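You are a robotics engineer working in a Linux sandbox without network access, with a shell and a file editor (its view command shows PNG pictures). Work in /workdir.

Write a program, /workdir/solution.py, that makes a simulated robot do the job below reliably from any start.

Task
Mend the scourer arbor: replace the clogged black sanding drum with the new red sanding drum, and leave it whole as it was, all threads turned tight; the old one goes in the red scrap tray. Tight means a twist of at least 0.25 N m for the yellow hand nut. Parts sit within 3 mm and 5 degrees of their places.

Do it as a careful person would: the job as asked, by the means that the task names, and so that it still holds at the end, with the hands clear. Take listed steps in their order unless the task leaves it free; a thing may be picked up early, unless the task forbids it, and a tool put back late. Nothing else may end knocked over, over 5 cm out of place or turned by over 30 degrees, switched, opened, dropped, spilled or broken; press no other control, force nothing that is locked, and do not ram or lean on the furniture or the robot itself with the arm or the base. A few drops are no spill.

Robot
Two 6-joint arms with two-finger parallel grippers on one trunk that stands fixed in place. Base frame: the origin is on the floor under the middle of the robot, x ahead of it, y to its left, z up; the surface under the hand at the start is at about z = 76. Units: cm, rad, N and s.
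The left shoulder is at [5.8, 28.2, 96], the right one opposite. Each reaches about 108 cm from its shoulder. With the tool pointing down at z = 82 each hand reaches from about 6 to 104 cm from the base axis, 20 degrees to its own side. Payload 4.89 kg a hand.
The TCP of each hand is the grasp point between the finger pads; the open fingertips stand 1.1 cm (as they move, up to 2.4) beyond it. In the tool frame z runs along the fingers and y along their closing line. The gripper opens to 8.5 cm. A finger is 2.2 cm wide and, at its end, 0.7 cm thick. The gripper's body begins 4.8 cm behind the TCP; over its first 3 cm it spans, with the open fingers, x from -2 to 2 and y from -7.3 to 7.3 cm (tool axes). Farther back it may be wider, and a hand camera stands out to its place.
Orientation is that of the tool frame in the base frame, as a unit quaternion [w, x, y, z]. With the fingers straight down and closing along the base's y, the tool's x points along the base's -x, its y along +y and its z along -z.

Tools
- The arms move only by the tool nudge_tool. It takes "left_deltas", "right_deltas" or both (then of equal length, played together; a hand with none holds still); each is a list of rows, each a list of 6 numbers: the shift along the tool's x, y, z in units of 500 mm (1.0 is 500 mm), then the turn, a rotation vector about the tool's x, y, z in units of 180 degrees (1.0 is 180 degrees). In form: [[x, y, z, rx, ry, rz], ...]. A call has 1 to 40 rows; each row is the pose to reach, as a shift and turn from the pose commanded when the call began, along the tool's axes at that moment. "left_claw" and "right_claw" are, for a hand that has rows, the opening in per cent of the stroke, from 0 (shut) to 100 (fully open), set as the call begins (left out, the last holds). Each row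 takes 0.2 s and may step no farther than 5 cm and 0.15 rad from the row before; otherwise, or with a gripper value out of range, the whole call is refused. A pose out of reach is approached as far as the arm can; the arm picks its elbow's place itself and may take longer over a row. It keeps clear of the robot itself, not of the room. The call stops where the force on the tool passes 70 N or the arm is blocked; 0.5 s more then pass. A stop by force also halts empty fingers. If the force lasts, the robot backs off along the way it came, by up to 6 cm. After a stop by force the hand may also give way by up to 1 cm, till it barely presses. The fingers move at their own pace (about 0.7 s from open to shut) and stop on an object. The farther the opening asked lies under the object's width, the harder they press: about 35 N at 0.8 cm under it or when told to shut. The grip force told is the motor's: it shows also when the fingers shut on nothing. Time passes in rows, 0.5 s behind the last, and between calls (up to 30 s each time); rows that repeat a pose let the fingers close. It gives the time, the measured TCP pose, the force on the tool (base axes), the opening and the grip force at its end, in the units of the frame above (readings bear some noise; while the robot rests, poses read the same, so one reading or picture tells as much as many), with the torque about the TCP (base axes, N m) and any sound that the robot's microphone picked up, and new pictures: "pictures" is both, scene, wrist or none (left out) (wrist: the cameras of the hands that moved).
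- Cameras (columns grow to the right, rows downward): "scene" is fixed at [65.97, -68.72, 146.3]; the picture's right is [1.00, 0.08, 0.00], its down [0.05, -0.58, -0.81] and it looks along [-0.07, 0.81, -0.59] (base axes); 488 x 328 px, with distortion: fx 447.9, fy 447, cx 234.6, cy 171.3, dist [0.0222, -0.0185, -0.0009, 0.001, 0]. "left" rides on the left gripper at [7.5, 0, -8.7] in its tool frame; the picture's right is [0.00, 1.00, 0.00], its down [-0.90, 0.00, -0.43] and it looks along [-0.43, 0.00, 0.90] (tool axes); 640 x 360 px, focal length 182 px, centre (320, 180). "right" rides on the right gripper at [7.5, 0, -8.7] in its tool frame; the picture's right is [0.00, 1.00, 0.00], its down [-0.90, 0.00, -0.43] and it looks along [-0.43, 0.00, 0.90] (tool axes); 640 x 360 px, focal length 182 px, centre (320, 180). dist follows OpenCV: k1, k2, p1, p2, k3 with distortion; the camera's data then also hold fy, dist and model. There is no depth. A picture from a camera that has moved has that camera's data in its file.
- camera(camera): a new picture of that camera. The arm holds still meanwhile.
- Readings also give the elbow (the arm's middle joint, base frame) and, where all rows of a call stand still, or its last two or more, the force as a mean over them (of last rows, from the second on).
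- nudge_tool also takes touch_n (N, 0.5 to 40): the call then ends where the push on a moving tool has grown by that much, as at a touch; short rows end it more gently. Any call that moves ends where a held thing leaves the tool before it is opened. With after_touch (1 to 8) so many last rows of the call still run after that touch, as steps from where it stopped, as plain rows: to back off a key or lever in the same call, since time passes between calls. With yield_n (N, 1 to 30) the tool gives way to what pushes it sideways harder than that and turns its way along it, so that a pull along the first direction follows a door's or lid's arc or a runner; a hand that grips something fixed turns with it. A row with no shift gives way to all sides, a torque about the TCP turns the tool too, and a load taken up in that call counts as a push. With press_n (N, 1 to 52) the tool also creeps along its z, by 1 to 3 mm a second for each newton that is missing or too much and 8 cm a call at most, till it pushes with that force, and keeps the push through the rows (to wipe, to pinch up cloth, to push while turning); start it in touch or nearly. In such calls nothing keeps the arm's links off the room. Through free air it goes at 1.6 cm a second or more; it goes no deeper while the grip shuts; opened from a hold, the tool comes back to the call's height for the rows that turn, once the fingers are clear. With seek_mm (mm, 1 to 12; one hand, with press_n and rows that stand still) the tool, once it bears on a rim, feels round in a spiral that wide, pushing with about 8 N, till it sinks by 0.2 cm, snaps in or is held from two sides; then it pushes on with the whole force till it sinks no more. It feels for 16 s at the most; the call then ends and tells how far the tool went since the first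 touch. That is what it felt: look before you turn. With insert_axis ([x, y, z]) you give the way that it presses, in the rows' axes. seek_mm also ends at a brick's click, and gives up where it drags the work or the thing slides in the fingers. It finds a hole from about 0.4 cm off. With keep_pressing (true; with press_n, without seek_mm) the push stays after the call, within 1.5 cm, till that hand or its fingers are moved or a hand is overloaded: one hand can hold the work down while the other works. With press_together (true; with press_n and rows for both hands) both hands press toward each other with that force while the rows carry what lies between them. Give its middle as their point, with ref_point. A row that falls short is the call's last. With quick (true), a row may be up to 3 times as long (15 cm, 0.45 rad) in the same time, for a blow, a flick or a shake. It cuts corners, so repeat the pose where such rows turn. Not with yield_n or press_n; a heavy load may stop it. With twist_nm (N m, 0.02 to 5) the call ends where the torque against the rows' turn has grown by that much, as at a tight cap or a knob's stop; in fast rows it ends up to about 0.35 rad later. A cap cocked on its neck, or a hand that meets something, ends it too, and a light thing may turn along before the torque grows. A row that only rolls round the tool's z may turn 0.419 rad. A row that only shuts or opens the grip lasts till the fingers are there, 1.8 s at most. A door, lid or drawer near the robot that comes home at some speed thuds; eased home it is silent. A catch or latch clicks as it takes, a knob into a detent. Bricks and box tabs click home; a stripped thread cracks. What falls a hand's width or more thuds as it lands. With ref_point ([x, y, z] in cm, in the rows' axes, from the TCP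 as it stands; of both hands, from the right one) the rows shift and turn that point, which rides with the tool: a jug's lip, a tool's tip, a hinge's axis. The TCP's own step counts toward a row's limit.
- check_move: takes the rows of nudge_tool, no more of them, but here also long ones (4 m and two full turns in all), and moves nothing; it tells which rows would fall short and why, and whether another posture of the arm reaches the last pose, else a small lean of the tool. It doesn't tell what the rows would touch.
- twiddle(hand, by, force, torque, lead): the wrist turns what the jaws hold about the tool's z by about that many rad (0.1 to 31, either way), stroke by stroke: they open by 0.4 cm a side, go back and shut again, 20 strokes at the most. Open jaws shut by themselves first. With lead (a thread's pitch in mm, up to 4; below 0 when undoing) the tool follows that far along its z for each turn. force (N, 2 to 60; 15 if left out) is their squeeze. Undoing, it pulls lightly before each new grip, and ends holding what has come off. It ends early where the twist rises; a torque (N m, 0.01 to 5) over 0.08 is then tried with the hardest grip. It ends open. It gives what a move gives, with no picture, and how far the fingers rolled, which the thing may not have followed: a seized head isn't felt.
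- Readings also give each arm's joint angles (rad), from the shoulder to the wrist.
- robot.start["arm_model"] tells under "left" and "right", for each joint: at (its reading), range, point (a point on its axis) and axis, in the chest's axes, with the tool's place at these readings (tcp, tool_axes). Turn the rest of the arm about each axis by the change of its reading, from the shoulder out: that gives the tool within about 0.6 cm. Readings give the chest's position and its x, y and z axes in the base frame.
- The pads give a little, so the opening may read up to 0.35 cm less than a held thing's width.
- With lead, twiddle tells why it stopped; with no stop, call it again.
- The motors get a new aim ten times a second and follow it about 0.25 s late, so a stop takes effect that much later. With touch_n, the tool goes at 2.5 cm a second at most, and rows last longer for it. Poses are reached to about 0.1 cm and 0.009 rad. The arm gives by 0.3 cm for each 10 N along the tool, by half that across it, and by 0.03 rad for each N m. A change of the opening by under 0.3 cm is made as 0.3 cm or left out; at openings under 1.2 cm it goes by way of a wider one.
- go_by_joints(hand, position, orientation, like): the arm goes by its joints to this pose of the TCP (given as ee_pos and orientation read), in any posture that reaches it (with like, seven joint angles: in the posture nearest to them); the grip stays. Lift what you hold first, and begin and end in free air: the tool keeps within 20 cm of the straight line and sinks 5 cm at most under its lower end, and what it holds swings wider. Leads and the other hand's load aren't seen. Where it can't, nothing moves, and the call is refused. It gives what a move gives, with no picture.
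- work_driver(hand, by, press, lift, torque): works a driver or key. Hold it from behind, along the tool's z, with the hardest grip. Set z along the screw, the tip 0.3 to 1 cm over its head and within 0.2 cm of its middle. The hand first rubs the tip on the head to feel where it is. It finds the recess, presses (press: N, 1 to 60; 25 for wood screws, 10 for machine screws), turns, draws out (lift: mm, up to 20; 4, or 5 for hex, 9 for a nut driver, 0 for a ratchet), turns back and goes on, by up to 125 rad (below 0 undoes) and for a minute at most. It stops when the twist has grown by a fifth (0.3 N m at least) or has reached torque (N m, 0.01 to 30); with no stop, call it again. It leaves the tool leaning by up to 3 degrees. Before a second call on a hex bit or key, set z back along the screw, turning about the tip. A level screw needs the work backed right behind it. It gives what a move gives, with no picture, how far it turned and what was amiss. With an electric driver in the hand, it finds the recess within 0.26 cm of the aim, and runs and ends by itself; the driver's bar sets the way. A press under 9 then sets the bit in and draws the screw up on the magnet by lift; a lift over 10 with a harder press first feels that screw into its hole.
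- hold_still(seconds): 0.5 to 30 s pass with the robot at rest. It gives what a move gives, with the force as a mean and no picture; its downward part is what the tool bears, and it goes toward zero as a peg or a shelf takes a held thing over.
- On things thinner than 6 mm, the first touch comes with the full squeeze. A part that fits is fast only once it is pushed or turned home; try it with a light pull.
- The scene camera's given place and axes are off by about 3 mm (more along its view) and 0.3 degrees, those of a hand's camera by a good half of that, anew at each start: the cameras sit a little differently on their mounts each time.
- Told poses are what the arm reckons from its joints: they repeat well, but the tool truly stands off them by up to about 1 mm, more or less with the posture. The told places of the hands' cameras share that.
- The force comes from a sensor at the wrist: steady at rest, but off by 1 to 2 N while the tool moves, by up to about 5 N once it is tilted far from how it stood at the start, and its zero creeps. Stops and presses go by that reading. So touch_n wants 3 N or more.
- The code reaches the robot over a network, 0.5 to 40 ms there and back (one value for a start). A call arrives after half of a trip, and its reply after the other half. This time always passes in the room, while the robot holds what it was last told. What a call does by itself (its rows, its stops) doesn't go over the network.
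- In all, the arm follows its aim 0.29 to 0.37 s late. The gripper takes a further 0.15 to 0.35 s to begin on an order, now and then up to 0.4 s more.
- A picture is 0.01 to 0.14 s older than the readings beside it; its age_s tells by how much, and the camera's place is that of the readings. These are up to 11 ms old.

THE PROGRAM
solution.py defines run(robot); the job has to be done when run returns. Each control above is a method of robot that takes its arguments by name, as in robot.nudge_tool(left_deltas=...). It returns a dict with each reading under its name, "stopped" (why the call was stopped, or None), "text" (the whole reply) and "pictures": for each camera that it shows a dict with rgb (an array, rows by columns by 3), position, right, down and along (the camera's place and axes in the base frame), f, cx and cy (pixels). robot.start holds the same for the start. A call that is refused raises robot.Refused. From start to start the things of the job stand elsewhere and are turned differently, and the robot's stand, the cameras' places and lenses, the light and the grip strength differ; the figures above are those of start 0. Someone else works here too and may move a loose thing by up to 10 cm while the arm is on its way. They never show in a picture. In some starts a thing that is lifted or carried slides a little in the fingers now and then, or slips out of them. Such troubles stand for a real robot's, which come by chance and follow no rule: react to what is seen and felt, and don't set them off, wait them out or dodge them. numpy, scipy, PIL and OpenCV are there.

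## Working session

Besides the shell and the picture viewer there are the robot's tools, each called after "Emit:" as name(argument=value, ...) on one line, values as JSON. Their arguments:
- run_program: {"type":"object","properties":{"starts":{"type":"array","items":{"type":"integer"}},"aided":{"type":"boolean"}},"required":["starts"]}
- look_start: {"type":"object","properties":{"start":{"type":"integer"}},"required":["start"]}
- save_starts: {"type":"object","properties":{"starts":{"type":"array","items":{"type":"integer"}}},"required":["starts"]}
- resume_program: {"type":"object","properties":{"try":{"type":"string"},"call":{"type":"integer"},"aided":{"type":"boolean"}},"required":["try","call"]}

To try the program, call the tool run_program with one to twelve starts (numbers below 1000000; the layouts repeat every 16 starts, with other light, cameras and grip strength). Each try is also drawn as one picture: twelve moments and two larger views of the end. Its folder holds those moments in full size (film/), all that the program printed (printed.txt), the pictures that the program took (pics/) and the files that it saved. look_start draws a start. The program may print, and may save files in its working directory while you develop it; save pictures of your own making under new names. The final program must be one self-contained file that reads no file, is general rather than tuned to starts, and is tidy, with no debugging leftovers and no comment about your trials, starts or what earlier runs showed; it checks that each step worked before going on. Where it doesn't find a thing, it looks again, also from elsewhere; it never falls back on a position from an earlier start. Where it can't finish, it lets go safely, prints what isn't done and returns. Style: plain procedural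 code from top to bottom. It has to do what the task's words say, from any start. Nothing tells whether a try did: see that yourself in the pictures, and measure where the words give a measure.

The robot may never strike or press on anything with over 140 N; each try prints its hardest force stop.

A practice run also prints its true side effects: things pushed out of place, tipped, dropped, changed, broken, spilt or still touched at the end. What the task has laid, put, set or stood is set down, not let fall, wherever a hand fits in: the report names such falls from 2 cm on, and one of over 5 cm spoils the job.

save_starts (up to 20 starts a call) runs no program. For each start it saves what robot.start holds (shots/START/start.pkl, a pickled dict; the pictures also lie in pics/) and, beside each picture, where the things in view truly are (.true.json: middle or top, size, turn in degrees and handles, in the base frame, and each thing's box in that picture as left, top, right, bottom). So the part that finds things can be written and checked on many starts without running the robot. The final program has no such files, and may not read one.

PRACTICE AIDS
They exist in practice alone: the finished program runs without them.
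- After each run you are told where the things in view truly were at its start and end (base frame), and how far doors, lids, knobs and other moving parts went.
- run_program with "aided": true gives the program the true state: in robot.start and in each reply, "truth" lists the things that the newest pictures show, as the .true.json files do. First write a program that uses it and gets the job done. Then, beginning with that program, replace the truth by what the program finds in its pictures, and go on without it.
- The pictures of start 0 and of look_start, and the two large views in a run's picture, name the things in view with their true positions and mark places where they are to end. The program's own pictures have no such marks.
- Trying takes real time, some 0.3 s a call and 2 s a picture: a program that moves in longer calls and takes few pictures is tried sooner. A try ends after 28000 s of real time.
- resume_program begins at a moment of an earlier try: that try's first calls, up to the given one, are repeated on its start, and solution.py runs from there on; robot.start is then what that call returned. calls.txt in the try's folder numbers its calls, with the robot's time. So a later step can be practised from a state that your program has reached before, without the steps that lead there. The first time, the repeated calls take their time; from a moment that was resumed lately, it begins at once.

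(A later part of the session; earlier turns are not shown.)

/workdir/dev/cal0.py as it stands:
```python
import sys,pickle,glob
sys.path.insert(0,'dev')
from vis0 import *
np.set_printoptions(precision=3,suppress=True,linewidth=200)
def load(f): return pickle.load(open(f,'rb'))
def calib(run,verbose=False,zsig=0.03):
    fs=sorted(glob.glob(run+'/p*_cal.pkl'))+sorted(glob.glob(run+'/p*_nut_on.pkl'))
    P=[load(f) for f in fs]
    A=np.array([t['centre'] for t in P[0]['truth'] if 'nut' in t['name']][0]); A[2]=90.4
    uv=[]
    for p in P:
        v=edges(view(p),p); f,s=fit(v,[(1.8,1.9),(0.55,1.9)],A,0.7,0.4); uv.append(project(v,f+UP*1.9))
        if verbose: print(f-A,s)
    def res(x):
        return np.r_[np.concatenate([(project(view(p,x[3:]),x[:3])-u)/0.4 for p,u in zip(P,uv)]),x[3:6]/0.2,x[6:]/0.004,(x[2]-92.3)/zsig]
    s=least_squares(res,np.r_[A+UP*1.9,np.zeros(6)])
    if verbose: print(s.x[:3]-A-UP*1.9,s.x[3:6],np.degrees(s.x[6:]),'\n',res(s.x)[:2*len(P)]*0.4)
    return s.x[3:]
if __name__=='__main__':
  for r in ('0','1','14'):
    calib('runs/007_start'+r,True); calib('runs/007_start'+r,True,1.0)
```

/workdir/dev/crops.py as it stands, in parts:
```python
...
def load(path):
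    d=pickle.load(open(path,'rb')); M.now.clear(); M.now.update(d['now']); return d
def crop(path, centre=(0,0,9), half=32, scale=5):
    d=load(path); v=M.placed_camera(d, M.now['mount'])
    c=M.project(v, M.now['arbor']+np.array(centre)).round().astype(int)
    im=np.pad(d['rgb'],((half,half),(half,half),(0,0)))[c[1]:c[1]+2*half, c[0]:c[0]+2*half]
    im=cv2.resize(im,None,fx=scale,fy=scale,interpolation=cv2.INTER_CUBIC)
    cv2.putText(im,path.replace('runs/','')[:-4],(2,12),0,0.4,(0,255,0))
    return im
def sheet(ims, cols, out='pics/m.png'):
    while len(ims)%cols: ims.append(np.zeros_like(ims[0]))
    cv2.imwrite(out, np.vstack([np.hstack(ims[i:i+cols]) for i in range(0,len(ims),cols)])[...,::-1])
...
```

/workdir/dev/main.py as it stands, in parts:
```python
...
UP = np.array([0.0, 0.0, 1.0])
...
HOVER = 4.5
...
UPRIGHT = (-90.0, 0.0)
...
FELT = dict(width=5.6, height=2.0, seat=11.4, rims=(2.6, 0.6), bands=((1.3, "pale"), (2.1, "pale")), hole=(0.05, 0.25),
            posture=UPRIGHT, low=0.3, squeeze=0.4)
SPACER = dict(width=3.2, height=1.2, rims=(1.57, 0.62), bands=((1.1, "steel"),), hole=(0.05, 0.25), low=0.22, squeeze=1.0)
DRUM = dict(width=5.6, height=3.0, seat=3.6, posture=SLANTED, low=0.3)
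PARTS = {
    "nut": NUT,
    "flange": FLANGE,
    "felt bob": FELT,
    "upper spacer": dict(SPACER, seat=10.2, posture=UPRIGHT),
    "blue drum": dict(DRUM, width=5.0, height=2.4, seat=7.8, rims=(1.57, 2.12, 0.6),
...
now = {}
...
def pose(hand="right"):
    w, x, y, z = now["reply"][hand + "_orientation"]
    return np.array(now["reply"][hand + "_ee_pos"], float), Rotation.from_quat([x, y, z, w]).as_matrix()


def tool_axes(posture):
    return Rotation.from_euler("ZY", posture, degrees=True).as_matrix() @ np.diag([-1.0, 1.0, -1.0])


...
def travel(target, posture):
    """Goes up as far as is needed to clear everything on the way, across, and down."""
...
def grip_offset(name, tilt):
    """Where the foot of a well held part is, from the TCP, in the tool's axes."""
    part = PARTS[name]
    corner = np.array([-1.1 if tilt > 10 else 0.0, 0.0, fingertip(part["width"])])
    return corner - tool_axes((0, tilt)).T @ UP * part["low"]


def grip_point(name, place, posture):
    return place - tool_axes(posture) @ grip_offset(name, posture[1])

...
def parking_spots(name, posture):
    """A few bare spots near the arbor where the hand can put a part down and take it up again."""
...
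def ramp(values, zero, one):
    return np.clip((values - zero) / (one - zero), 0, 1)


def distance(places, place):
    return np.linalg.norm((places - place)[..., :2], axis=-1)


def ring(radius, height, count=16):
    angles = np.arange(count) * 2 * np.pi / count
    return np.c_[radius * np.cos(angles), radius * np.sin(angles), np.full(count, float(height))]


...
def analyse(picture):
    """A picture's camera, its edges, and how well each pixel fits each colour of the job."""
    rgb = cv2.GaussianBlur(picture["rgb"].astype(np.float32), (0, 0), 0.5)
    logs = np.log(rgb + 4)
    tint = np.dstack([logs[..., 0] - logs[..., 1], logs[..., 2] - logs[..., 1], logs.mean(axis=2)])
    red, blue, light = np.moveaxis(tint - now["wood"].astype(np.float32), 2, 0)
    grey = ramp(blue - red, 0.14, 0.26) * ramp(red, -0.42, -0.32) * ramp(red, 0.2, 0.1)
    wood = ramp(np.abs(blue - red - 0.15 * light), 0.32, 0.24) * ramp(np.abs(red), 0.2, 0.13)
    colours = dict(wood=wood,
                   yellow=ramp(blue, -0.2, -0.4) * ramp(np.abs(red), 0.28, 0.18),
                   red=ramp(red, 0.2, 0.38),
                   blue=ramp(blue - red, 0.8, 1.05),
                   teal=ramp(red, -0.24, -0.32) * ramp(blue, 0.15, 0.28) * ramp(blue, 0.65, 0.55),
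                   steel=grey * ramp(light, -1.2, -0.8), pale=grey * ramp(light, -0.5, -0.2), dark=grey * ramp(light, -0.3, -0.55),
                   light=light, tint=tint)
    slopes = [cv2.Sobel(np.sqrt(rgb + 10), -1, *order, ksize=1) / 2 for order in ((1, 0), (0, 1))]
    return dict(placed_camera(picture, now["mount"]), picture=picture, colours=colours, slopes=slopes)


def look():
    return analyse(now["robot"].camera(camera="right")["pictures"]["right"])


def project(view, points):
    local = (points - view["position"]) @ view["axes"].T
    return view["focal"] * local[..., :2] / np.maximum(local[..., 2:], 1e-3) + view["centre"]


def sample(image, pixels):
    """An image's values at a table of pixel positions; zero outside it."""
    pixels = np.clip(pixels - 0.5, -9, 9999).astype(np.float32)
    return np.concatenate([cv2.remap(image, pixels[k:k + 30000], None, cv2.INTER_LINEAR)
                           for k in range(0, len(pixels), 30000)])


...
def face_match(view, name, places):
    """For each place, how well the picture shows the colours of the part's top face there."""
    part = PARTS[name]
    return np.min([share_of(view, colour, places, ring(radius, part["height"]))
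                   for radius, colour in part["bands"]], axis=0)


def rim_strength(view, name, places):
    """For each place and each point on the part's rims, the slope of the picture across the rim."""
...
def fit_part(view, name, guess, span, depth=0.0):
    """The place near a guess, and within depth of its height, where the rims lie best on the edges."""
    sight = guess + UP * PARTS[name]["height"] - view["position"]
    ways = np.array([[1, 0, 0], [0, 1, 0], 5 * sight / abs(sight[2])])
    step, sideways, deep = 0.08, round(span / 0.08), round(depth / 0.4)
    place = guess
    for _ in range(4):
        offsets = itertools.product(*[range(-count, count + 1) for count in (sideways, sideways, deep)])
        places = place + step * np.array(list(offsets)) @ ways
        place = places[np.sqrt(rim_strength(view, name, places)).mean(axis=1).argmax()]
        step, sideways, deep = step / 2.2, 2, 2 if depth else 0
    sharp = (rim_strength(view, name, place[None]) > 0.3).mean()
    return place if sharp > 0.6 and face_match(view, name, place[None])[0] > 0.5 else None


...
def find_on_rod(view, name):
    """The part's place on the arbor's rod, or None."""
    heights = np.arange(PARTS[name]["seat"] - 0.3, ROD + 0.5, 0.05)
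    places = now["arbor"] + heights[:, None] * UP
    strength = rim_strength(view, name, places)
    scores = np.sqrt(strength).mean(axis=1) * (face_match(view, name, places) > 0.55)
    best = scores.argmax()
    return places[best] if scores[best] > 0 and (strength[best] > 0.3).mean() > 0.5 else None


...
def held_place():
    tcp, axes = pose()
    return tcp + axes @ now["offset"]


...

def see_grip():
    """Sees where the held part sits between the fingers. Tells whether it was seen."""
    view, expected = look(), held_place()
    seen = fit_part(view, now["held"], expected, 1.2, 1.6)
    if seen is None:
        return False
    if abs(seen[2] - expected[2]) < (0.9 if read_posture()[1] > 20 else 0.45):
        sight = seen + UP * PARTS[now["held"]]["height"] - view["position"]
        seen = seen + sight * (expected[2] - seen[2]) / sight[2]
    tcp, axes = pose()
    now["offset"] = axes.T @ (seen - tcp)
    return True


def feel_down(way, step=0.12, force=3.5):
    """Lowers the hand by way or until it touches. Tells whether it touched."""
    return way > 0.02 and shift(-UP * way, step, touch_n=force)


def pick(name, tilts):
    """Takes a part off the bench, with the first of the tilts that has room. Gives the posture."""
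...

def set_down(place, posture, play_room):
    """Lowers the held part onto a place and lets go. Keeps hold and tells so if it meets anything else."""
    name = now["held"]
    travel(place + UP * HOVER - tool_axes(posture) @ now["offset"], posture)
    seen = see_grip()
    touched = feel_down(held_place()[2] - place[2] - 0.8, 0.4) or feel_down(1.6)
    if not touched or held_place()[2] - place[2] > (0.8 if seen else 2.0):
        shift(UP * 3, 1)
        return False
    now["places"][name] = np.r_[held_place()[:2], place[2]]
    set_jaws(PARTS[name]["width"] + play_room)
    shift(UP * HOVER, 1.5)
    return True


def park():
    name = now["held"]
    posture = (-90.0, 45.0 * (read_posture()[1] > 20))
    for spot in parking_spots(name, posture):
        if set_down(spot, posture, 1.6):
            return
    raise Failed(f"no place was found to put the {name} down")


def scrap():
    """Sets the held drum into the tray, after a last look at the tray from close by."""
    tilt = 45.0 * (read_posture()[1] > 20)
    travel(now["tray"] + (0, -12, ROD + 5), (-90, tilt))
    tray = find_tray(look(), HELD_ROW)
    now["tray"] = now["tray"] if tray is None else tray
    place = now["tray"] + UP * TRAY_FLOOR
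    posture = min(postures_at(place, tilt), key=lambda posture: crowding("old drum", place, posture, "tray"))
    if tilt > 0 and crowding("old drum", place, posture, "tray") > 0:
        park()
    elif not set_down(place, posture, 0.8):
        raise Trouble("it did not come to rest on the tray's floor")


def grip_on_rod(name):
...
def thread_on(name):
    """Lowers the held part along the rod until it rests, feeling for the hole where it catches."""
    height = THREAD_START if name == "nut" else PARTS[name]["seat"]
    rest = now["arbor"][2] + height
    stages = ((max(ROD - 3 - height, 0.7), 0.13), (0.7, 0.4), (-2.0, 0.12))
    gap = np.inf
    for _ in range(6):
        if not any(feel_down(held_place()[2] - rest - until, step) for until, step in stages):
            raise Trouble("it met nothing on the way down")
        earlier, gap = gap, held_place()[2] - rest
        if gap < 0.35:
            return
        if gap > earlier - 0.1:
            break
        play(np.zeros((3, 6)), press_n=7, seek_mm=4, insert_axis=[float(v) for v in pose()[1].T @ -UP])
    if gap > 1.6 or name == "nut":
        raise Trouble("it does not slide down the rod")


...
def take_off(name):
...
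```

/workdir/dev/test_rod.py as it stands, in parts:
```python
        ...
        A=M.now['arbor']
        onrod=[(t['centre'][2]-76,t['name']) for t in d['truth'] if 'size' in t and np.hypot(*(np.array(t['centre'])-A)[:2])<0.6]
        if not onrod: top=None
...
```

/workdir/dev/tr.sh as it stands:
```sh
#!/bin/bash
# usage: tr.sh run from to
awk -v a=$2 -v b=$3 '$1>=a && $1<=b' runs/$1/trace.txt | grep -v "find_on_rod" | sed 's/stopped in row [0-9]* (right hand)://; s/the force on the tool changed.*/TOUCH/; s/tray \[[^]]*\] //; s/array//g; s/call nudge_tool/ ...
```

```bash
cd /workdir && echo S2; dev/tr.sh 013_start2 800 905 200 | grep -v "fit_part\|right_claw\|look\|feel_down (-"; echo S5; dev/tr.sh 013_start5 320 395 200 | grep -v "fit_part\|look"; echo S6; dev/tr.sh 013_start6 325 365 200 | grep -v "fit_part\|look"; echo S8; dev/tr.sh 013_start8 920 965 200 | grep -v "look"
```

```text
S2
 801 grip True off-nominal [ 0.07 -0.28 -0.63] at [-0.07 -0.34 16.36] [(([-0.15, -0.09, 16.95]), 1)]
 802 grip True off-nominal [ 0.1 -0.35 -0.63] at [ 0.07 -0.12 16.99] [(([-0.05, 0.31, 17.65]), 1)]
 803 grip True off-nominal [ 0.09 -0.35 -0.63] at [-0.05 0.05 17.05] [(([-0.15, 0.41, 17.65]), 1)]
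 805 == thread_on (felt bob)
 808 ['touch_n'] [-0.14 0.42 18.5 ] F [-0.1, -0.4, 0.1] Tz 0.0 w 5.38 g 5.7 TOUCH
 808 feel_down (3.64 0.13) -> True
 811 ['press_n', 'seek_mm', 'insert_axis'] [-0.05 0.37 17.81] F [-0.41, -0.93, 4.06] Tz -0.01 w 5.31 g 4.6 it sank and bears again, or is held from two sides; the commanded pose is now the measured on
 812 ['touch_n'] [-0.05 0.34 17.77] F [0.2, -1.6, 0.1] Tz 0.0 w 5.31 g 5.0 TOUCH
 812 feel_down (1.58 0.13) -> True
 817 ['press_n', 'seek_mm', 'insert_axis'] [-0.05 0.51 17.37] F [-1.48, -1.07, 6.19] Tz 0.0 w 5.38 g 3.8 the held thing left the tool; the commanded pose is now the measured one 
 820 ['touch_n'] [-0.05 0.51 17.37] F [-0.2, -0.4, 0.5] Tz 0.01 w 5.38 g 4.3 TOUCH
 820 feel_down (1.15 0.13) -> True
 824 ['press_n', 'seek_mm', 'insert_axis'] [-0.1 0.6 16.78] F [-0.67, -0.4, 5.75] Tz -0.01 w 5.28 g 3.2 it sank and bears again, or is held from two sides; the commanded pose is now the measured one 
 826 ['touch_n'] [-0.1 0.6 16.77] F [0.3, -0.4, 0.6] Tz 0.0 w 5.28 g 2.9 TOUCH
 826 feel_down (0.55 0.13) -> True
 827 ['press_n', 'seek_mm', 'insert_axis'] [-0.08 0.66 16.38] F [-0.47, -0.9, 4.51] Tz 0.0 w 5.25 g 2.4 the held thing left the tool; the commanded pose is now the measured one 
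 831 feel_down (0.20 0.13) -> False
 832 ['touch_n'] [-0.07 0.64 16.29] F [-0.2, 0.0, -0.4] Tz 0.01 w 5.25 g 1.3 TOUCH
 832 feel_down (1.31 0.40) -> True
 837 ['press_n', 'seek_mm', 'insert_axis'] [-0.06 0.63 14.14] F [-0.69, -0.94, 4.14] Tz 0.01 w 5.25 g 3.1 it sank and bears again, or is held from two sides; the commanded pose is now the measured one
 838 ['touch_n'] [-0.07 0.62 14.14] F [0.1, -1.1, 0.4] Tz 0.0 w 5.28 g 3.2 TOUCH
 838 feel_down (1.81 0.12) -> True
 846 survey felt bob rod [ 0. 0. 14.95] {'nut': (-7.9, -8.0), 'flange': (-6.5, 8.1), 'old drum': (-8.8, 25.0)} [(([-0.05, 0.51, 15.35]), 37)]
 846 == put_on (felt bob)
 846 == grip_on_rod (felt bob)
 854 feel_down (2.77 0.50 5) -> False
 855 feel_down (0.56 0.15 5) -> False
 857 == thread_on (felt bob)
 859 ['touch_n'] [ 0. 0.06 17.17] F [-0.2, -0.4, -0.3] Tz 0.0 w 5.31 g 2.1 TOUCH
 859 feel_down (1.65 0.13) -> True
 876 ['press_n', 'seek_mm', 'insert_axis'] [-0.07 0. 11.37] F [-0.55, -1.23, 5.05] Tz -0.01 w 5.28 g 1.7 
 876 == let_go ()
 887 survey felt bob rod None {'nut': (-11.3, -6.1), 'flange': (-6.5, 8.1), 'old drum': (-8.8, 25.0), 'felt bob': (-4.3, -10.3)} [(([ -4.35, -10.39, 0.05]), 0)]
 887 == put_on (felt bob)
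 887 == pick (felt bob (0.00 0.00))
 897 feel_down (3.52 0.35 5) -> False
 901 grip True off-nominal [-0.06 -0.11 0.01] at [ -4.23 -10.46 1.52] [(([ -4.35, -10.49, 1.55]), 0)]
 901 == aim_at_rod (felt bob)
S5
 320 ['right_claw'] [-4.01 -9.96 32.02] F [-0.43, 0.68, -0.77] Tz -0.03 w 8.52 g 0.1 
 320 survey flange rod None {'new drum': (3.7, -16.2), 'nut': (-8.0, -8.0), 'flange': (-7.1, 8.0)} [(([-6.95, 8.09, 0.13]), 0)]
 321 survey felt bob rod [ 0. 0. 11.55] {'new drum': (3.7, -16.2), 'nut': (-8.0, -8.0), 'flange': (-7.4, 8.0)} [(([ 0.05, 0.19, 11.53]), 0)]
 321 == take_off (felt bob)
 321 == grip_on_rod (felt bob)
 326 ['right_claw'] [-0.07 0.05 20.56] F [-0.18, 0.22, -1.1] Tz -0.01 w 7.63 g 0.1 
 330 feel_down (6.26 0.50 5) -> False
 331 feel_down (0.57 0.15 5) -> False
 333 ['right_claw'] [ 0.01 0.02 13.77] F [1.62, 0.21, 0.05] Tz 0.0 w 5.35 g 3.5 
 333 == lift_off_rod ()
 335 ['touch_n'] [-0.07 0.05 16.37] F [-0.2, 0.7, -1.3] Tz -0.01 w 5.21 g 0.0 the held thing left the tool; the commanded pose is now the measured one 
 337 == let_go ()
 347 ['right_claw'] [ -3.99 -10.01 32.06] F [-0.08, -0.12, -1.05] Tz -0.01 w 8.52 g 0.1 
 347 survey felt bob rod [ 0. 0. 11.5] {'new drum': (3.7, -16.2), 'nut': (-8.0, -8.0), 'flange': (-7.1, 8.0)} [(([ 0.05, 0.19, 11.53]), 0)]
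 347 == take_off (felt bob)
 347 == grip_on_rod (felt bob)
 353 ['right_claw'] [-0.01 0.01 20.51] F [-0.27, 0.33, -0.7] Tz 0.0 w 7.61 g 0.0 
 356 feel_down (6.21 0.50 5) -> False
 358 feel_down (0.55 0.15 5) -> False
 360 ['right_claw'] [ 0.03 -0.02 13.79] F [0.85, 0.73, 0.38] Tz 0.01 w 5.35 g 4.3 
 360 == lift_off_rod ()
 364 parking_spots (felt bob (-90.00 0.00)) -> ([-14. 0. 0.] [ -6. -18. 0.] [-14. -16. 0.])
 364 == set_down ([-14. 0. 0.] (-90.00 0.00) 1.60)
 369 grip True off-nominal [-0.05 0.12 -0.09] at [-14.02 0.03 4.47] [(([-13.95, 0.09, 4.53]), 2)]
 372 feel_down (3.67 0.40) -> False
 375 ['touch_n'] [-13.93 -0.06 2.53] F [-0.4, -0.2, -0.7] Tz 0.0 w 5.35 g 4.0 TOUCH
 375 feel_down (1.60) -> True
 377 ['right_claw'] [-13.93 -0.06 2.53] F [-0.35, -0.24, -0.68] Tz 0.01 w 7.25 g 0.0 
 385 ['right_claw'] [ -4.02 -10.02 32.04] F [-0.96, 0.06, -0.64] Tz -0.02 w 8.52 g 0.1 
 385 survey felt bob rod None {'new drum': (3.7, -16.2), 'nut': (-8.0, -8.0), 'flange': (-7.1, 8.0), 'felt bob': (-14.0, -0.3)} [(([-13.95, 0.09, 0.13]), 0)]
 386 survey upper spacer rod [0. 0. 9.9] {'new drum': (3.7, -16.2), 'nut': (-8.0, -8.0), 'flange': (-7.4, 8.0), 'felt bob': (-14.0, 0.1)} [(([0.05, 0.19, 6.73]), 0), (([ 0.05, 0.19, 10.33]), 0)]
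 386 == take_off (upper spacer)
 386 == grip_on_rod (upper spacer)
 392 ['right_claw'] [-0.06 0.09 20.91] F [-0.4, -0.04, -0.55] Tz 0.0 w 5.23 g 0.1 
S6
 325 ['right_claw'] [-4.13 -9.94 31.98] F [0.5, 0.46, -0.08] Tz 0.0 w 8.51 g 0.1 
 325 survey flange rod None {'new drum': (-11.7, -13.8), 'nut': (-7.0, 7.9), 'flange': (2.1, 12.1)} [(([ 2.14, 11.87, 0.04]), 0)]
 326 survey felt bob rod [ 0. 0. 11.45] {'new drum': (-11.7, -13.8), 'nut': (-7.0, 7.9), 'flange': (2.1, 12.1)} [(([ 0.14, -0.03, 11.44]), 0)]
 326 == take_off (felt bob)
 326 == grip_on_rod (felt bob)
 332 ['right_claw'] [-0.16 0.05 20.58] F [-0.26, 0.33, 0.32] Tz 0.02 w 7.6 g 0.0 
 335 feel_down (6.28 0.50 5) -> False
 337 feel_down (0.63 0.15 5) -> False
 339 ['right_claw'] [ 0.06 0.06 13.86] F [4.15, 0.39, 2.29] Tz 0.01 w 5.31 g 4.3 
 339 == lift_off_rod ()
 341 ['touch_n'] [ 0.09 0.04 15. ] F [1.0, 0.6, -0.4] Tz 0.0 w 5.36 g 4.6 the held thing left the tool; the commanded pose is now the measured one 
 343 == let_go ()
 345 == lift_off_rod ()
 348 parking_spots (felt bob (-90.00 0.00)) -> ([ 0. -14. 0.] [-12. -1. 0.] [ -4. -21. 0.])
 348 == set_down ([ 0. -14. 0.] (-90.00 0.00) 1.60)
 354 grip True off-nominal [-0.08 0.08 -0.16] at [ -0.11 -13.87 4.53] [(([ -0.06, -14.03, 4.54]), 0)]
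 357 feel_down (3.73 0.40) -> False
 360 ['touch_n'] [ 0.05 -13.97 2.46] F [0.4, 0.3, 1.2] Tz 0.01 w 5.36 g 5.2 TOUCH
 360 feel_down (1.60) -> True
 362 ['right_claw'] [ 0.05 -13.97 2.47] F [0.25, 0.36, 0.87] Tz 0.01 w 7.23 g 0.1 
S8
 920 survey nut rod None {'nut': (-7.1, 7.7), 'old drum': (-10.6, 25.0)} [(([-7. , 7.97, -0.03]), 0)]
 920 == put_on (nut)
 920 == pick (nut (0.00 0.00))
 926 ['right_claw'] [-6.98 7.73 7.26] F [1.6, 0.62, -0.91] Tz 0.03 w 5.8 g 0.0 
 926 fit_part (view nut [-7.25 8.08 0. ] 0.60) -> [-7.08 7.93 0. ]
 931 feel_down (3.53 0.35 5) -> False
 933 ['right_claw'] [-7.12 7.97 2.73] F [1.44, 0.5, -0.84] Tz 0.02 w 3.69 g 36.5 
 934 fit_part (view nut [-7.13 7.9 1.52] 1.20 1.60) -> None
 934 grip False off-nominal [ 0.01 -0.04 0.02] at [-7.13 7.9 1.52] [(([-7.1 , 7.87, 1.57]), 0)]
 934 == let_go ()
 937 parking_spots (nut (-90.00 0.00)) -> ([-8. -8. 0.] [-11. 3. 0.] [ 0. -14. 0.])
 937 == set_down ([-8. -8. 0.] (-90.00 0.00) 1.60)
 943 fit_part (view nut [-8. -7.96 4.55] 1.20 1.60) -> [-8.06 -7.94 4.69]
 943 grip True off-nominal [-0.06 -0.14 0.02] at [-8.06 -8.06 4.55] [(([-8. , -8.03, 4.57]), 0)]
 946 feel_down (3.75 0.40) -> False
 949 ['touch_n'] [-8. -7.91 2.73] F [1.8, 0.8, -0.3] Tz 0.02 w 3.69 g 36.2 TOUCH
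 949 feel_down (1.60) -> True
 951 ['right_claw'] [-8. -7.91 2.73] F [1.7, 0.61, -0.52] Tz 0.02 w 5.49 g 0.0 
 961 ['right_claw'] [-4.04 -9.95 32. ] F [1.34, 0.87, -1.22] Tz 0.01 w 8.53 g 0.1 
 961 survey nut rod None {'old drum': (-10.6, 25.0), 'nut': (-8.1, -8.1)} [(([-8. , -8.03, -0.03]), 0)]
 961 == put_on (nut)
 961 == pick (nut (0.00 0.00))
```

```bash
cd /workdir && python - <<'E'
import pickle
d=pickle.load(open('runs/013_start1/p041.pkl','rb'))
for t in d['truth'][:3]: print(t)
print([ (t['name'],list(t)) for t in d['truth'] if 'centre' not in t][:2])
E
cat > dev/stat_thread.py <<'E'
import sys,re,numpy as np
sys.path.insert(0,'dev'); import main as M
out={}
for run in sys.argv[1:]:
    cur=None
    for l in open(run+'/trace.txt'):
        m=re.search(r'== (\w+) \((.*)\)',l)
        if m or 'survey' in l:
            cur=None
            if m and m[1]=='thread_on':
                nm=m[2]; cur=[]; out.setdefault(nm,[]).append((run[5:].replace('start',''),cur)); tilt=M.PARTS[nm]['posture'][1]
                dz=(M.tool_axes((0,tilt))@M.grip_offset(nm,tilt))[2]
        elif cur is not None and 'call nudge' in l and 'right_claw' not in l:
            z=float(re.search(r'\] \[ *(\S+) +(\S+) +([-\d.]+) *\]',l)[3])+dz
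            g=float(re.search(r' g (\S+)',l)[1])
            cur.append(('S' if 'press_n' in l else 't')+f'{z:.1f}'+('!' if 'left the tool' in l else '')+(f'(g{g:.0f})' if not cur else ''))
for nm,v in out.items():
    print(nm, M.PARTS[nm]['seat']); print('   '+' | '.join(r[r.index('_')+1:]+': '+' '.join(c) for r,c in v))
E
python dev/stat_thread.py runs/010_* runs/013_*
```

```text
{'name': 'new red sanding drum', 'centre': [76.0, 4.0, 81.1], 'size': [5.6, 5.6, 3.0], 'yaw': 142.0, 'tilt': 0, 'foot_top_z': [79.6, 82.6]}
{'name': 'arbor spacer', 'centre': [81.9, -18.0, 76.6], 'size': [3.2, 3.2, 1.2], 'yaw': -90.0, 'tilt': 0, 'foot_top_z': [76.0, 77.2]}
{'name': 'blue sanding drum', 'centre': [60.9, 16.9, 77.2], 'size': [5.0, 5.0, 2.4], 'yaw': -90.0, 'tilt': 0, 'foot_top_z': [76.0, 78.4]}
[('red scrap tray', ['name', 'top', 'size', 'yaw'])]
new drum 3.6
   0: t3.7(g12) | 3: t12.9(g11) S5.0 t3.6 | 3: t4.2(g12) S3.9 t3.9 | 1: t3.6(g18) | 2: t13.9(g17) S6.0 t3.6 | 4: t11.4(g15) S6.4 t5.8 S3.3 t3.3 | 5: t11.4(g15) S3.6 t3.6 | 6: t13.4(g13) S5.5 t3.6 | 7: t3.6(g13) | 8: t10.1(g22) S3.6 t3.6 | 9: t13.0(g11) S5.0 t3.5
lower spacer 6.6
   0: t6.6(g30) | 3: t13.9(g34) S6.4 t6.4 | 1: t12.5(g38) S6.6 t6.6 | 2: t10.9(g35) S6.6 t6.6 | 4: t6.7(g26) | 5: t6.6(g27) | 6: t6.6(g37) | 7: t10.5(g27) S6.6 t6.5 | 8: t9.8(g31) S6.5 t6.5
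blue drum 7.8
   0: t14.1(g13) S7.8 t7.8 | 3: t12.7(g15) S7.5 t7.5 | 3: t8.4(g15) S8.0 t8.0 | 1: t7.8(g18) | 2: t13.6(g16) S7.8 t7.8 | 4: t13.9(g12) S7.5 t7.6 | 5: t16.3(g10) S13.1 t13.1 S12.3 t12.0 S10.8 t10.4 S7.6 t7.6 | 6: t13.6(g16) S9.0 t8.7 S7.7 t7.7 | 7: t7.9(g16) | 8: t13.1(g18) S7.7 t7.7 | 9: t13.2(g14) S8.2 t8.0
upper spacer 10.2
   0: t10.2(g30) | 3: t10.2(g34) | 1: t10.2(g38) | 2: t10.2(g35) | 4: t10.1(g26) | 5: t10.2(g28) | 6: t13.7(g36) S10.2 t10.2 | 7: t10.2(g26) | 8: t10.2(g32) | 9: t9.0(g35)
felt bob 11.4
   0: t11.4(g5) | 3: t14.0(g6) S11.1! | 3: t11.4(g5) | 1: t14.0(g5) S10.9 t10.9 | 2: t16.2(g6) S15.5 t15.5 S15.1! t15.1 S14.5 t14.5 S14.1! t14.0 S11.8 t11.8 | 2: t14.9(g2) S9.1 | 2: t11.4(g5) | 4: t11.4(g5) | 5: t11.4(g4) | 6: t16.2(g5) S11.4 t11.4 | 7: t11.4(g5) | 8: t13.9(g5) S11.1! t11.1 | 9: t10.3(g5)
flange 13.4
   0: t13.3(g32) | 3: t16.1(g35) S13.2 t13.2 S13.2 t13.2 | 1: t13.4(g40) | 2: t13.6(g37) | 4: t13.3(g28) | 5: t13.4(g29) | 6: t13.9(g37) S13.3 t13.3 | 7: t16.2(g28) S15.2 t15.2 S13.3 t13.3 | 8: t16.2(g33) S13.4 t13.4 S13.2 t13.2 S13.1 t13.2 | 9: t13.6(g34)
nut 14.4
   0: t15.3(g29) | 3: t15.3(g33) | 1: t15.2(g38) | 2: t15.3(g34) | 2: t14.4(g34) | 4: t15.2(g26) | 5: t15.3(g27) | 6: t15.3(g35) | 7: t15.3(g26) | 8: t15.3(g36) | 9: t15.3(g30)
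```

```bash
cd /workdir && sed -i "s/if 'size' in t and np.hypot/if 'centre' in t and 'size' in t and np.hypot/" dev/test_rod.py && python dev/test_rod.py runs/010_* runs/013_start[1-8] | sed 's/np.float64//g'
cat > dev/stat_aim.py <<'E'
import sys,re,pickle,numpy as np
sys.path.insert(0,'dev'); import main as M
key = {"upper spacer": "spacer", "lower spacer": "spacer", "old drum": "black", "new drum": "new red", "blue drum": "blue", "felt bob": "felt"}
out={}
for run in sys.argv[1:]:
    last=None; aim=False
    t0=pickle.load(open(run+'/p001.pkl','rb'))['truth']
    if not t0: continue
    ax=np.array([t['centre'] for t in t0 if 'nut' in t['name']][0])
    for l in open(run+'/trace.txt'):
        w=l.split()
        if len(w)>2 and w[1]=='look': last=int(w[2])
        if '== aim_at' in l: aim=True
        if 'survey' in l: aim=False
        m=re.search(r'== thread_on \((.*)\)',l)
        if m and aim:
            d=pickle.load(open(f'{run}/p{last:03d}.pkl','rb'))
            c=[np.array(t['centre']) for t in d['truth'] or [] if key.get(m[1],m[1]) in t['name'] and 'centre' in t and t['centre'][2]>92]
            if c: out.setdefault(m[1],[]).append((c[0]-ax)[:2])
for k,v in out.items():
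    v=np.array(v); print(k,'mean',v.mean(0).round(2),'sd',v.std(0).round(2),' '.join(f'{a:.1f},{b:.1f}' for a,b in v))
E
python dev/stat_aim.py runs/010_* runs/013_*
```

```text
('blue drum', False) 20 found 0 h  match 0.03..0.10 light -0.20..0.10
('blue drum', True) 19 found 19 h ((-0.15), (0.55)) match 0.79..0.88 light -0.29..-0.04
('felt bob', False) 20 found 0 h  match 0.31..0.43 light -0.07..0.10
('felt bob', True) 19 found 19 h ((-0.05), (0.4)) match 0.98..1.00 light 0.41..0.61
('flange', False) 18 found 0 h  match 0.00..0.06 light 0.38..0.63
('flange', True) 18 found 18 h ((-0.3), (0.1)) match 0.91..1.00 light -1.42..-1.13
('lower spacer', False) 18 found 16 h ((-0.3), (5.15)) match 0.53..0.91 light -0.88..-0.63
('lower spacer', True) 18 found 18 h ((-0.3), (-0.0)) match 0.86..1.00 light 0.04..0.28
('new drum', False) 9 found 0 h  match 0.00..0.00 light -0.26..-0.08
('new drum', True) 10 found 10 h ((-0.15), (0.55)) match 0.87..0.92 light -0.36..-0.20
('nut', False) 19 found 0 h  match 0.00..0.00 light -0.51..-0.08
('nut', True) 19 found 19 h ((-0.2), (0.15)) match 1.00..1.00 light -0.15..0.08
('old drum', False) 9 found 0 h  match 0.00..0.10 light -0.34..-0.19
('old drum', True) 9 found 9 h ((-0.3), (0.15)) match 0.82..0.89 light -0.82..-0.64
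('upper spacer', False) 18 found 18 h ((-0.3), (0.9)) match 0.62..0.90 light -0.81..-0.47
('upper spacer', True) 18 found 18 h ((-0.3), (-0.15)) match 1.00..1.00 light 0.08..0.23
new drum mean [-0.01 -0.07] sd [0.05 0.05] 0.0,-0.1 -0.1,-0.1 0.0,-0.1 0.0,-0.1 0.1,-0.1 0.0,0.0 0.0,-0.1 -0.1,0.0 0.0,0.0 0.0,-0.1
lower spacer mean [-0.02 -0.07] sd [0.04 0.07] 0.0,-0.1 0.0,-0.1 0.0,-0.1 0.0,-0.1 -0.1,-0.1 0.0,-0.1 0.0,-0.1 0.0,0.0 -0.1,0.1
blue drum mean [-0.03 -0.07] sd [0.05 0.05] 0.0,-0.1 0.0,-0.1 0.0,0.0 -0.1,-0.1 0.0,-0.1 -0.1,0.0 0.0,-0.1 -0.1,0.0 0.0,-0.1
upper spacer mean [-0.02 -0.03] sd [0.04 0.05] 0.0,-0.1 0.0,0.0 0.0,0.0 -0.1,-0.1 0.0,0.0 0.0,0.0 -0.1,-0.1 0.0,0.0 0.0,0.0
felt bob mean [-0.03  0.04] sd [0.04 0.14] -0.1,0.0 0.0,0.0 0.0,0.0 0.0,0.0 -0.1,0.4 0.0,-0.1 0.0,0.0 0.0,0.0 -0.1,0.2 0.0,0.0 0.0,-0.1
flange mean [-0.02 -0.04] sd [0.04 0.1 ] 0.0,0.0 0.0,-0.1 0.0,0.0 0.0,-0.1 -0.1,-0.1 0.0,-0.1 -0.1,-0.1 0.0,0.2 0.0,-0.1
nut mean [-0.01 -0.  ] sd [0.03 0.05] 0.0,0.0 -0.1,0.0 0.0,0.0 0.0,-0.1 0.0,0.0 0.0,0.0 0.0,0.0 0.0,0.0 0.0,0.1
```

```bash
cd /workdir && cat > dev/stat_face.py <<'E'
import sys,re,pickle,numpy as np
sys.path.insert(0,'dev'); import main as M; from crops import *
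key = {"lower spacer": "spacer", "old drum": "black", "new drum": "new red", "blue drum": "blue", "felt bob": "felt","nut":"nut","flange":"flange"}
out={}
import glob
for run in sys.argv[1:]:
    t0=pickle.load(open(run+'/p001.pkl','rb'))['truth']
    ax=np.array([t['centre'] for t in t0 if 'nut' in t['name']][0]); ax[2]=76
    for p in sorted(glob.glob(run+'/p*.pkl'))[11:]:
        d=load(p)
        if not d['truth']: continue
        v=M.analyse(d); A=M.now['arbor']; tcp,axes=d['tcp']
        for nm,k in key.items():
            for t in d['truth']:
                if k in t['name'] and 'centre' in t and t.get('tilt',0)<5:
                    P=M.PARTS[nm]; pl=np.array(t['centre'])-ax+A-M.UP*P['height']/2
                    if M.distance(pl,A)<1 and pl[2]<A[2]+16: continue
                    dist=np.linalg.norm(pl-tcp)
                    kind='hand' if dist<4 else 'near' if M.distance(pl,tcp)<2 and dist<9 else 'over' if tcp[2]>A[2]+29 and M.now['held'] is None else None
                    if kind is None: continue
                    if kind!='over': kind+='S' if axes[2,2]>-0.9 else 'U'
                    li=np.median(M.sample(v['colours']['light'],M.project(v,pl[None,None]+M.ring(P['bands'][0][0],P['height']))))
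                    f=M.fit_part(v,nm,pl,0.3)
                    sharp=(M.rim_strength(v,nm,(pl if f is None else f)[None])>0.3).mean()
                    out.setdefault((nm,kind),[]).append((li,M.face_match(v,nm,pl[None])[0],sharp,f is None))
for k in sorted(out):
    a=np.array(out[k]); print(k,len(a),'light %.2f..%.2f'%(a[:,0].min(),a[:,0].max()),'match min %.2f'%a[:,1].min(),'sharp min %.2f'%a[:,2].min(),'none',int(a[:,3].sum()))
E
python dev/stat_face.py runs/010_* runs/013_*
```

```text
('blue drum', 'handS') 45 light -1.05..-0.59 match min 0.98 sharp min 0.78 none 0
('blue drum', 'nearS') 9 light -0.61..-0.33 match min 1.00 sharp min 0.86 none 0
('blue drum', 'over') 101 light -0.36..0.03 match min 0.73 sharp min 0.90 none 0
('felt bob', 'handU') 56 light 0.14..0.48 match min 0.98 sharp min 0.68 none 0
('felt bob', 'nearU') 11 light 0.42..0.64 match min 1.00 sharp min 0.90 none 0
('felt bob', 'over') 180 light 0.45..0.69 match min 1.00 sharp min 0.81 none 0
('flange', 'handU') 52 light -1.14..-0.58 match min 0.70 sharp min 0.87 none 0
('flange', 'nearU') 9 light -1.10..-0.46 match min 0.56 sharp min 0.95 none 0
('flange', 'over') 222 light -1.49..0.17 match min 0.00 sharp min 0.76 none 24
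('lower spacer', 'handS') 49 light -0.28..-0.02 match min 1.00 sharp min 0.84 none 0
('lower spacer', 'handU') 46 light 0.33..0.73 match min 1.00 sharp min 0.95 none 0
('lower spacer', 'nearS') 10 light -0.01..0.20 match min 1.00 sharp min 1.00 none 0
('lower spacer', 'nearU') 9 light 0.58..0.82 match min 1.00 sharp min 1.00 none 0
('lower spacer', 'over') 201 light 0.03..1.02 match min 1.00 sharp min 1.00 none 0
('new drum', 'handS') 37 light -1.02..-0.37 match min 0.99 sharp min 0.94 none 0
('new drum', 'nearS') 10 light -0.68..-0.40 match min 1.00 sharp min 0.90 none 0
('new drum', 'over') 162 light -0.36..-0.01 match min 0.75 sharp min 0.98 none 0
('nut', 'handU') 47 light -0.24..0.02 match min 0.23 sharp min 0.97 none 1
('nut', 'nearU') 10 light -0.15..0.18 match min 1.00 sharp min 1.00 none 0
('nut', 'over') 261 light -0.30..0.19 match min 1.00 sharp min 1.00 none 0
('old drum', 'handS') 20 light -1.33..-0.92 match min 0.97 sharp min 0.84 none 0
('old drum', 'over') 158 light -0.96..-0.66 match min 0.62 sharp min 0.84 none 0
```

```bash
cd /workdir && cat > dev/t_bad.py <<'E'
import sys,re,pickle,numpy as np,glob
sys.path.insert(0,'dev'); import main as M; from crops import *
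ims=[]
for run in sys.argv[1:]:
    t0=pickle.load(open(run+'/p001.pkl','rb'))['truth']
    ax=np.array([t['centre'] for t in t0 if 'nut' in t['name']][0]); ax[2]=76
    n={}
    for p in sorted(glob.glob(run+'/p*.pkl'))[11:]:
        d=load(p)
        if not d['truth']: continue
        v=M.analyse(d); A=M.now['arbor']; tcp,axes=d['tcp']
        for nm in ('nut','flange'):
            for t in d['truth']:
                if nm in t['name'] and 'centre' in t:
                    P=M.PARTS[nm]; pl=np.array(t['centre'])-ax+A-M.UP*P['height']/2
                    if M.distance(pl,A)<1 and pl[2]<A[2]+16: continue
                    dist=np.linalg.norm(pl-tcp)
                    kind='hand' if dist<4 else 'near' if M.distance(pl,tcp)<2 and dist<9 else 'over' if tcp[2]>A[2]+29 and M.now['held'] is None else None
                    m=M.face_match(v,nm,pl[None])[0]
                    if kind and m<0.8 and n.get((nm,kind),0)<1:
                        n[nm,kind]=1
                        tint=np.median(M.sample(v['colours']['tint'],M.project(v,pl[None,None]+M.ring(P['bands'][0][0],P['height'])))[0],axis=0)-M.now['wood']
                        print(p,nm,kind,(pl-A).round(1),round(m,2),tint.round(2))
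                        ims.append(crop(p,pl-A+M.UP*P['height'],32,4))
sheet(ims,5)
E
python dev/t_bad.py runs/010_* runs/013_*
```

```text
runs/010_start0/p073.pkl flange hand [ 3.  11.9  1.5] 0.79 [-0.25  0.4  -0.66]
runs/013_start2/p085.pkl flange hand [-0.1 -0.2 17. ] 0.76 [-0.25  0.39 -0.66]
runs/013_start5/p072.pkl flange hand [ 0.1 -0.1 18.9] 0.77 [-0.24  0.4  -0.69]
runs/013_start7/p074.pkl flange near [-9. -7.  0.] 0.77 [-0.24  0.4  -0.55]
runs/013_start7/p076.pkl flange hand [ 0.  0. 19.] 0.79 [-0.25  0.4  -0.67]
runs/013_start8/p018.pkl flange hand [  2.9 -14.9   3.6] 0.75 [-0.25  0.39 -0.66]
runs/013_start8/p019.pkl flange over [  2.9 -14.9   0. ] 0.03 [-0.25  0.37 -0.25]
runs/013_start8/p074.pkl flange near [  2.9 -14.9   0. ] 0.56 [-0.25  0.39 -0.46]
runs/013_start8/p083.pkl nut hand [-7.2  7.8  1.5] 0.23 [-0.02 -0.22 -0.04]
```

View /workdir/pics/m.png

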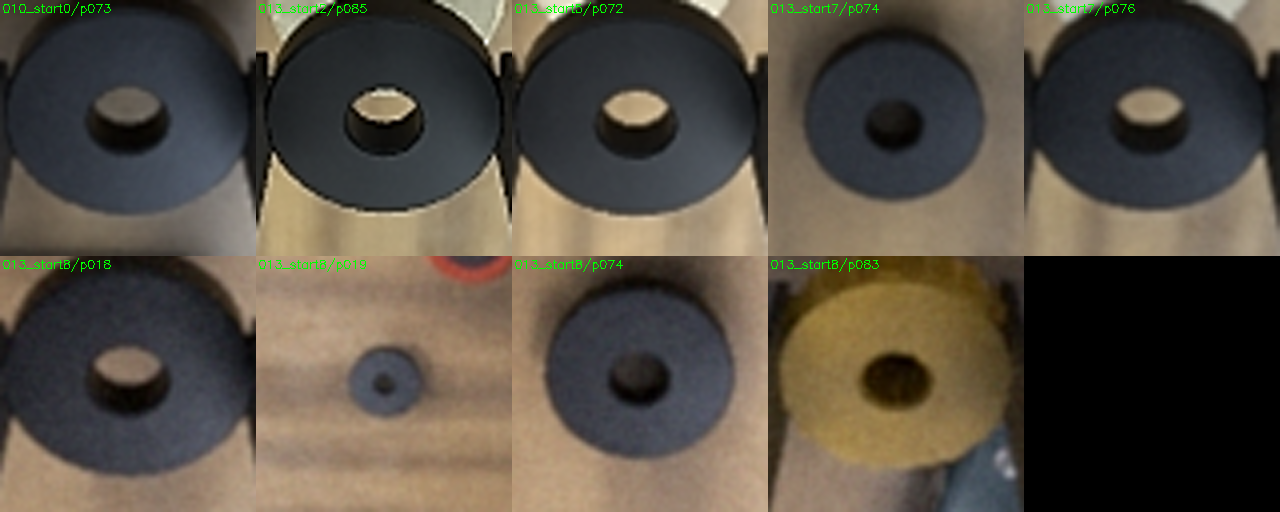

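```bash
cd /workdir && python - <<'E'
s=open('dev/main.py').read()
def rep(a,b):
    global s
    assert s.count(a)==1,(a,s.count(a))
    s=s.replace(a,b)
rep('bands=((1.1, "steel"),)','bands=((1.1, "pale"),)')
rep('''                   steel=grey * ramp(light, -1.2, -0.8), pale=grey * ramp(light, -0.5, -0.2), dark=grey * ramp(light, -0.3, -0.55),
''','''                   pale=grey * ramp(light, -0.4, -0.12), dark=grey * ramp(light, -0.12, -0.35),
''')
rep('yellow=ramp(blue, -0.2, -0.4)','yellow=ramp(blue, -0.14, -0.3)')
rep('''    sharp = (rim_strength(view, name, place[None]) > 0.3).mean()
    return place if sharp > 0.6 and face_match(view, name, place[None])[0] > 0.5 else None
''','''    return place if (rim_strength(view, name, place[None]) > 0.3).mean() > 0.6 else None
''')
rep('(face_match(view, name, places) > 0.55)','(face_match(view, name, places) > 0.62)')
a=s.index('def see_grip():'); b=s.index('def feel_down(')
s=s[:a]+'''def see_grip():
    """Sees where the held part sits between the fingers. Tells whether it was seen."""
    view, expected = look(), held_place()
    seen = fit_part(view, now["held"], expected, 1.2, 1.6)
    if seen is None:
        return False
    sight = seen + UP * PARTS[now["held"]]["height"] - view["position"]
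    sight /= -sight[2]
    level = seen + sight * (seen[2] - expected[2])
    # Seen from the side, a slide down the fingers shows as a shift; from above, only in the part's size.
    if np.linalg.norm(sight[:2]) > 0.4:
        slide, least = (expected - level)[:2] @ sight[:2] / (sight[:2] @ sight[:2]), 0.33
    else:
        slide, least = expected[2] - seen[2], 0.9
    tcp, axes = pose()
    now["offset"] = axes.T @ (level + sight * slide * (abs(slide) > least) - tcp)
    return True


'''+s[b:]
rep('if gap > earlier - 0.1:','if gap > earlier - 0.8:')
rep('''            posture=UPRIGHT, low=0.3, squeeze=0.4)''','''            posture=UPRIGHT, low=0.3, squeeze=0.5)''')
rep('''    part = PARTS[name]
    if now["on rod"] is not None:
        grip_on_rod(name)
    elif''','''    part = PARTS[name]
    if now["on rod"] is not None and name != "nut":
        take_off(name)
        return
    if now["on rod"] is not None:
        grip_on_rod(name)
    elif''')
rep('''def set_down(place, posture, play_room):
    """Lowers the held part onto a place and lets go. Keeps hold and tells so if it meets anything else."""
    name = now["held"]
    travel(place + UP * HOVER - tool_axes(posture) @ now["offset"], posture)
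    seen = see_grip()
    touched = feel_down(held_place()[2] - place[2] - 0.8, 0.4) or feel_down(1.6)
    if not touched or held_place()[2] - place[2] > (0.8 if seen else 2.0):''','''def set_down(place, posture, play_room, leeway):
    """Lowers the held part onto a place and lets go. Keeps hold and tells so if it touches too early."""
    name = now["held"]
    travel(place + UP * HOVER - tool_axes(posture) @ now["offset"], posture)
    see_grip()
    touched = feel_down(held_place()[2] - place[2] - 0.8, 0.4) or feel_down(2.5)
    if not touched or held_place()[2] - place[2] > leeway:''')
rep('''    for spot in parking_spots(name, posture):
        if set_down(spot, posture, 1.6):''','''    for spot, leeway in zip(itertools.cycle(parking_spots(name, posture)), (0.9, 2.0, 3.5)):
        if set_down(spot, posture, 1.6, leeway):''')
rep('set_down(place, posture, 0.8)','set_down(place, posture, 0.8, 1.2)')
open('dev/main.py','w').write(s)
E
python dev/test_rod.py runs/010_* runs/013_start[1-8] | sed 's/np.float64//g'; cat dev/test_loose.py | head -50
```

```text
('blue drum', False) 20 found 0 h  match 0.03..0.10 light -0.20..0.10
('blue drum', True) 19 found 19 h ((-0.15), (0.55)) match 0.79..0.88 light -0.29..-0.04
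('felt bob', False) 20 found 0 h  match 0.28..0.41 light -0.07..0.10
('felt bob', True) 19 found 19 h ((-0.05), (0.4)) match 0.96..1.00 light 0.41..0.61
('flange', False) 18 found 0 h  match 0.00..0.09 light 0.38..0.63
('flange', True) 18 found 18 h ((-0.3), (0.1)) match 0.95..1.00 light -1.42..-1.13
('lower spacer', False) 18 found 1 h ((5.0), (5.0)) match 0.36..0.64 light -0.88..-0.63
('lower spacer', True) 18 found 18 h ((-0.3), (-0.0)) match 0.81..0.99 light 0.04..0.28
('new drum', False) 9 found 0 h  match 0.00..0.00 light -0.26..-0.08
('new drum', True) 10 found 10 h ((-0.15), (0.55)) match 0.87..0.92 light -0.36..-0.20
('nut', False) 19 found 0 h  match 0.00..0.00 light -0.51..-0.08
('nut', True) 19 found 19 h ((-0.2), (0.15)) match 1.00..1.00 light -0.15..0.08
('old drum', False) 9 found 0 h  match 0.12..0.30 light -0.34..-0.19
('old drum', True) 9 found 9 h ((-0.3), (0.15)) match 0.82..0.90 light -0.82..-0.64
('upper spacer', False) 18 found 0 h  match 0.31..0.59 light -0.81..-0.47
('upper spacer', True) 18 found 18 h ((-0.3), (-0.15)) match 0.92..1.00 light 0.08..0.23
import sys,pickle,glob,json,time
sys.path.insert(0,'dev')
import main as m, numpy as np, cv2
from scipy import ndimage
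from cal0 import calib
np.set_printoptions(precision=2,suppress=True,linewidth=200)
def load(f): return pickle.load(open(f,'rb'))
KEY={'nut':'nut','flange':'flange','felt bob':'felt','upper spacer':'spacer','blue drum':'blue','old drum':'black','new drum':'new red'}
def setup(p,A,mount=np.zeros(6)):
    m.now.update(wood=m.WOOD.copy(),mount=mount,tray=A+[-10,25,0],places={},arbor=A)
    v=m.analyse(p)
    m.now['wood']=np.median(m.sample(v['colours']['tint'],m.project(v,A+np.vstack([m.ring(r,0,40) for r in (9,11,13)]))[None])[0],0)
def bench(v):
    patch,pl=m.bench_map(v,'wood',0,0.35)
    near=ndimage.distance_transform_edt(~patch)*0.35<2
    return pl[near|(m.distance(pl,m.now['tray'])<5)]
POS={};NEG={}
def check(tag,p,truth):
    v=m.hide_fingers(m.analyse(p)); pl=bench(v)
    for n,k in KEY.items():
        tr=[np.array(t['centre']) for t in truth if k in t['name'] and 'size' in t and t['centre'][2]<79 and t.get('tilt',0)<10]
        for t in tr:
            uv=m.project(v,t)
            if not(25<uv[1]<188 and 30<uv[0]<610): continue
            m.now['dbg']=None
            f=m.find_loose(v,n,m.grid(t,1.4,0.35)); POS.setdefault(n,[]).append(m.now['dbg'] or [0,0,0,0,0])
            if f is None or m.distance(f,t)>0.9: print(tag,'MISS',n,uv,m.now['dbg'],None if f is None else f-t)
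        q=pl
        for t in tr: q=q[m.distance(q,t)>3]
        m.now['dbg']=None
        f=m.find_loose(v,n,q)
        if f is not None: print(tag,'FALSE',n,f-m.now['arbor'],m.now['dbg'])
if __name__=='__main__':
  for s in range(36):
    d=load(f'shots/{s}/start.pkl')
    T=[t for c in ('right','scene','left') for t in json.load(open(f'shots/{s}/pics/000_{c}.true.json'))['things'] if 'centre' in t]
    T=list({t['name']:t for t in T}.values())
    A=np.r_[[t for t in T if 'nut' in t['name']][0]['centre'][:2],76]
    setup(d['pictures']['right'],A); check(s,d['pictures']['right'],T)
  for r in ('0','1','14'):
    fs=sorted(glob.glob(f'runs/007_start{r}/p*overview.pkl'))
    p=load(fs[0]); A=np.r_[[t for t in p['truth'] if 'nut' in t['name']][0]['centre'][:2],76]
    setup(p,A,calib(f'runs/007_start{r}'))
    for f in fs+sorted(glob.glob(f'runs/007_start{r}/p*look.pkl')):
        p=load(f); check(f[9:],p,p['truth'])
  for n,v in POS.items(): print(n,len(v),np.min(v,0),np.percentile(v,10,0),np.median(v,0),np.max(v,0))
```

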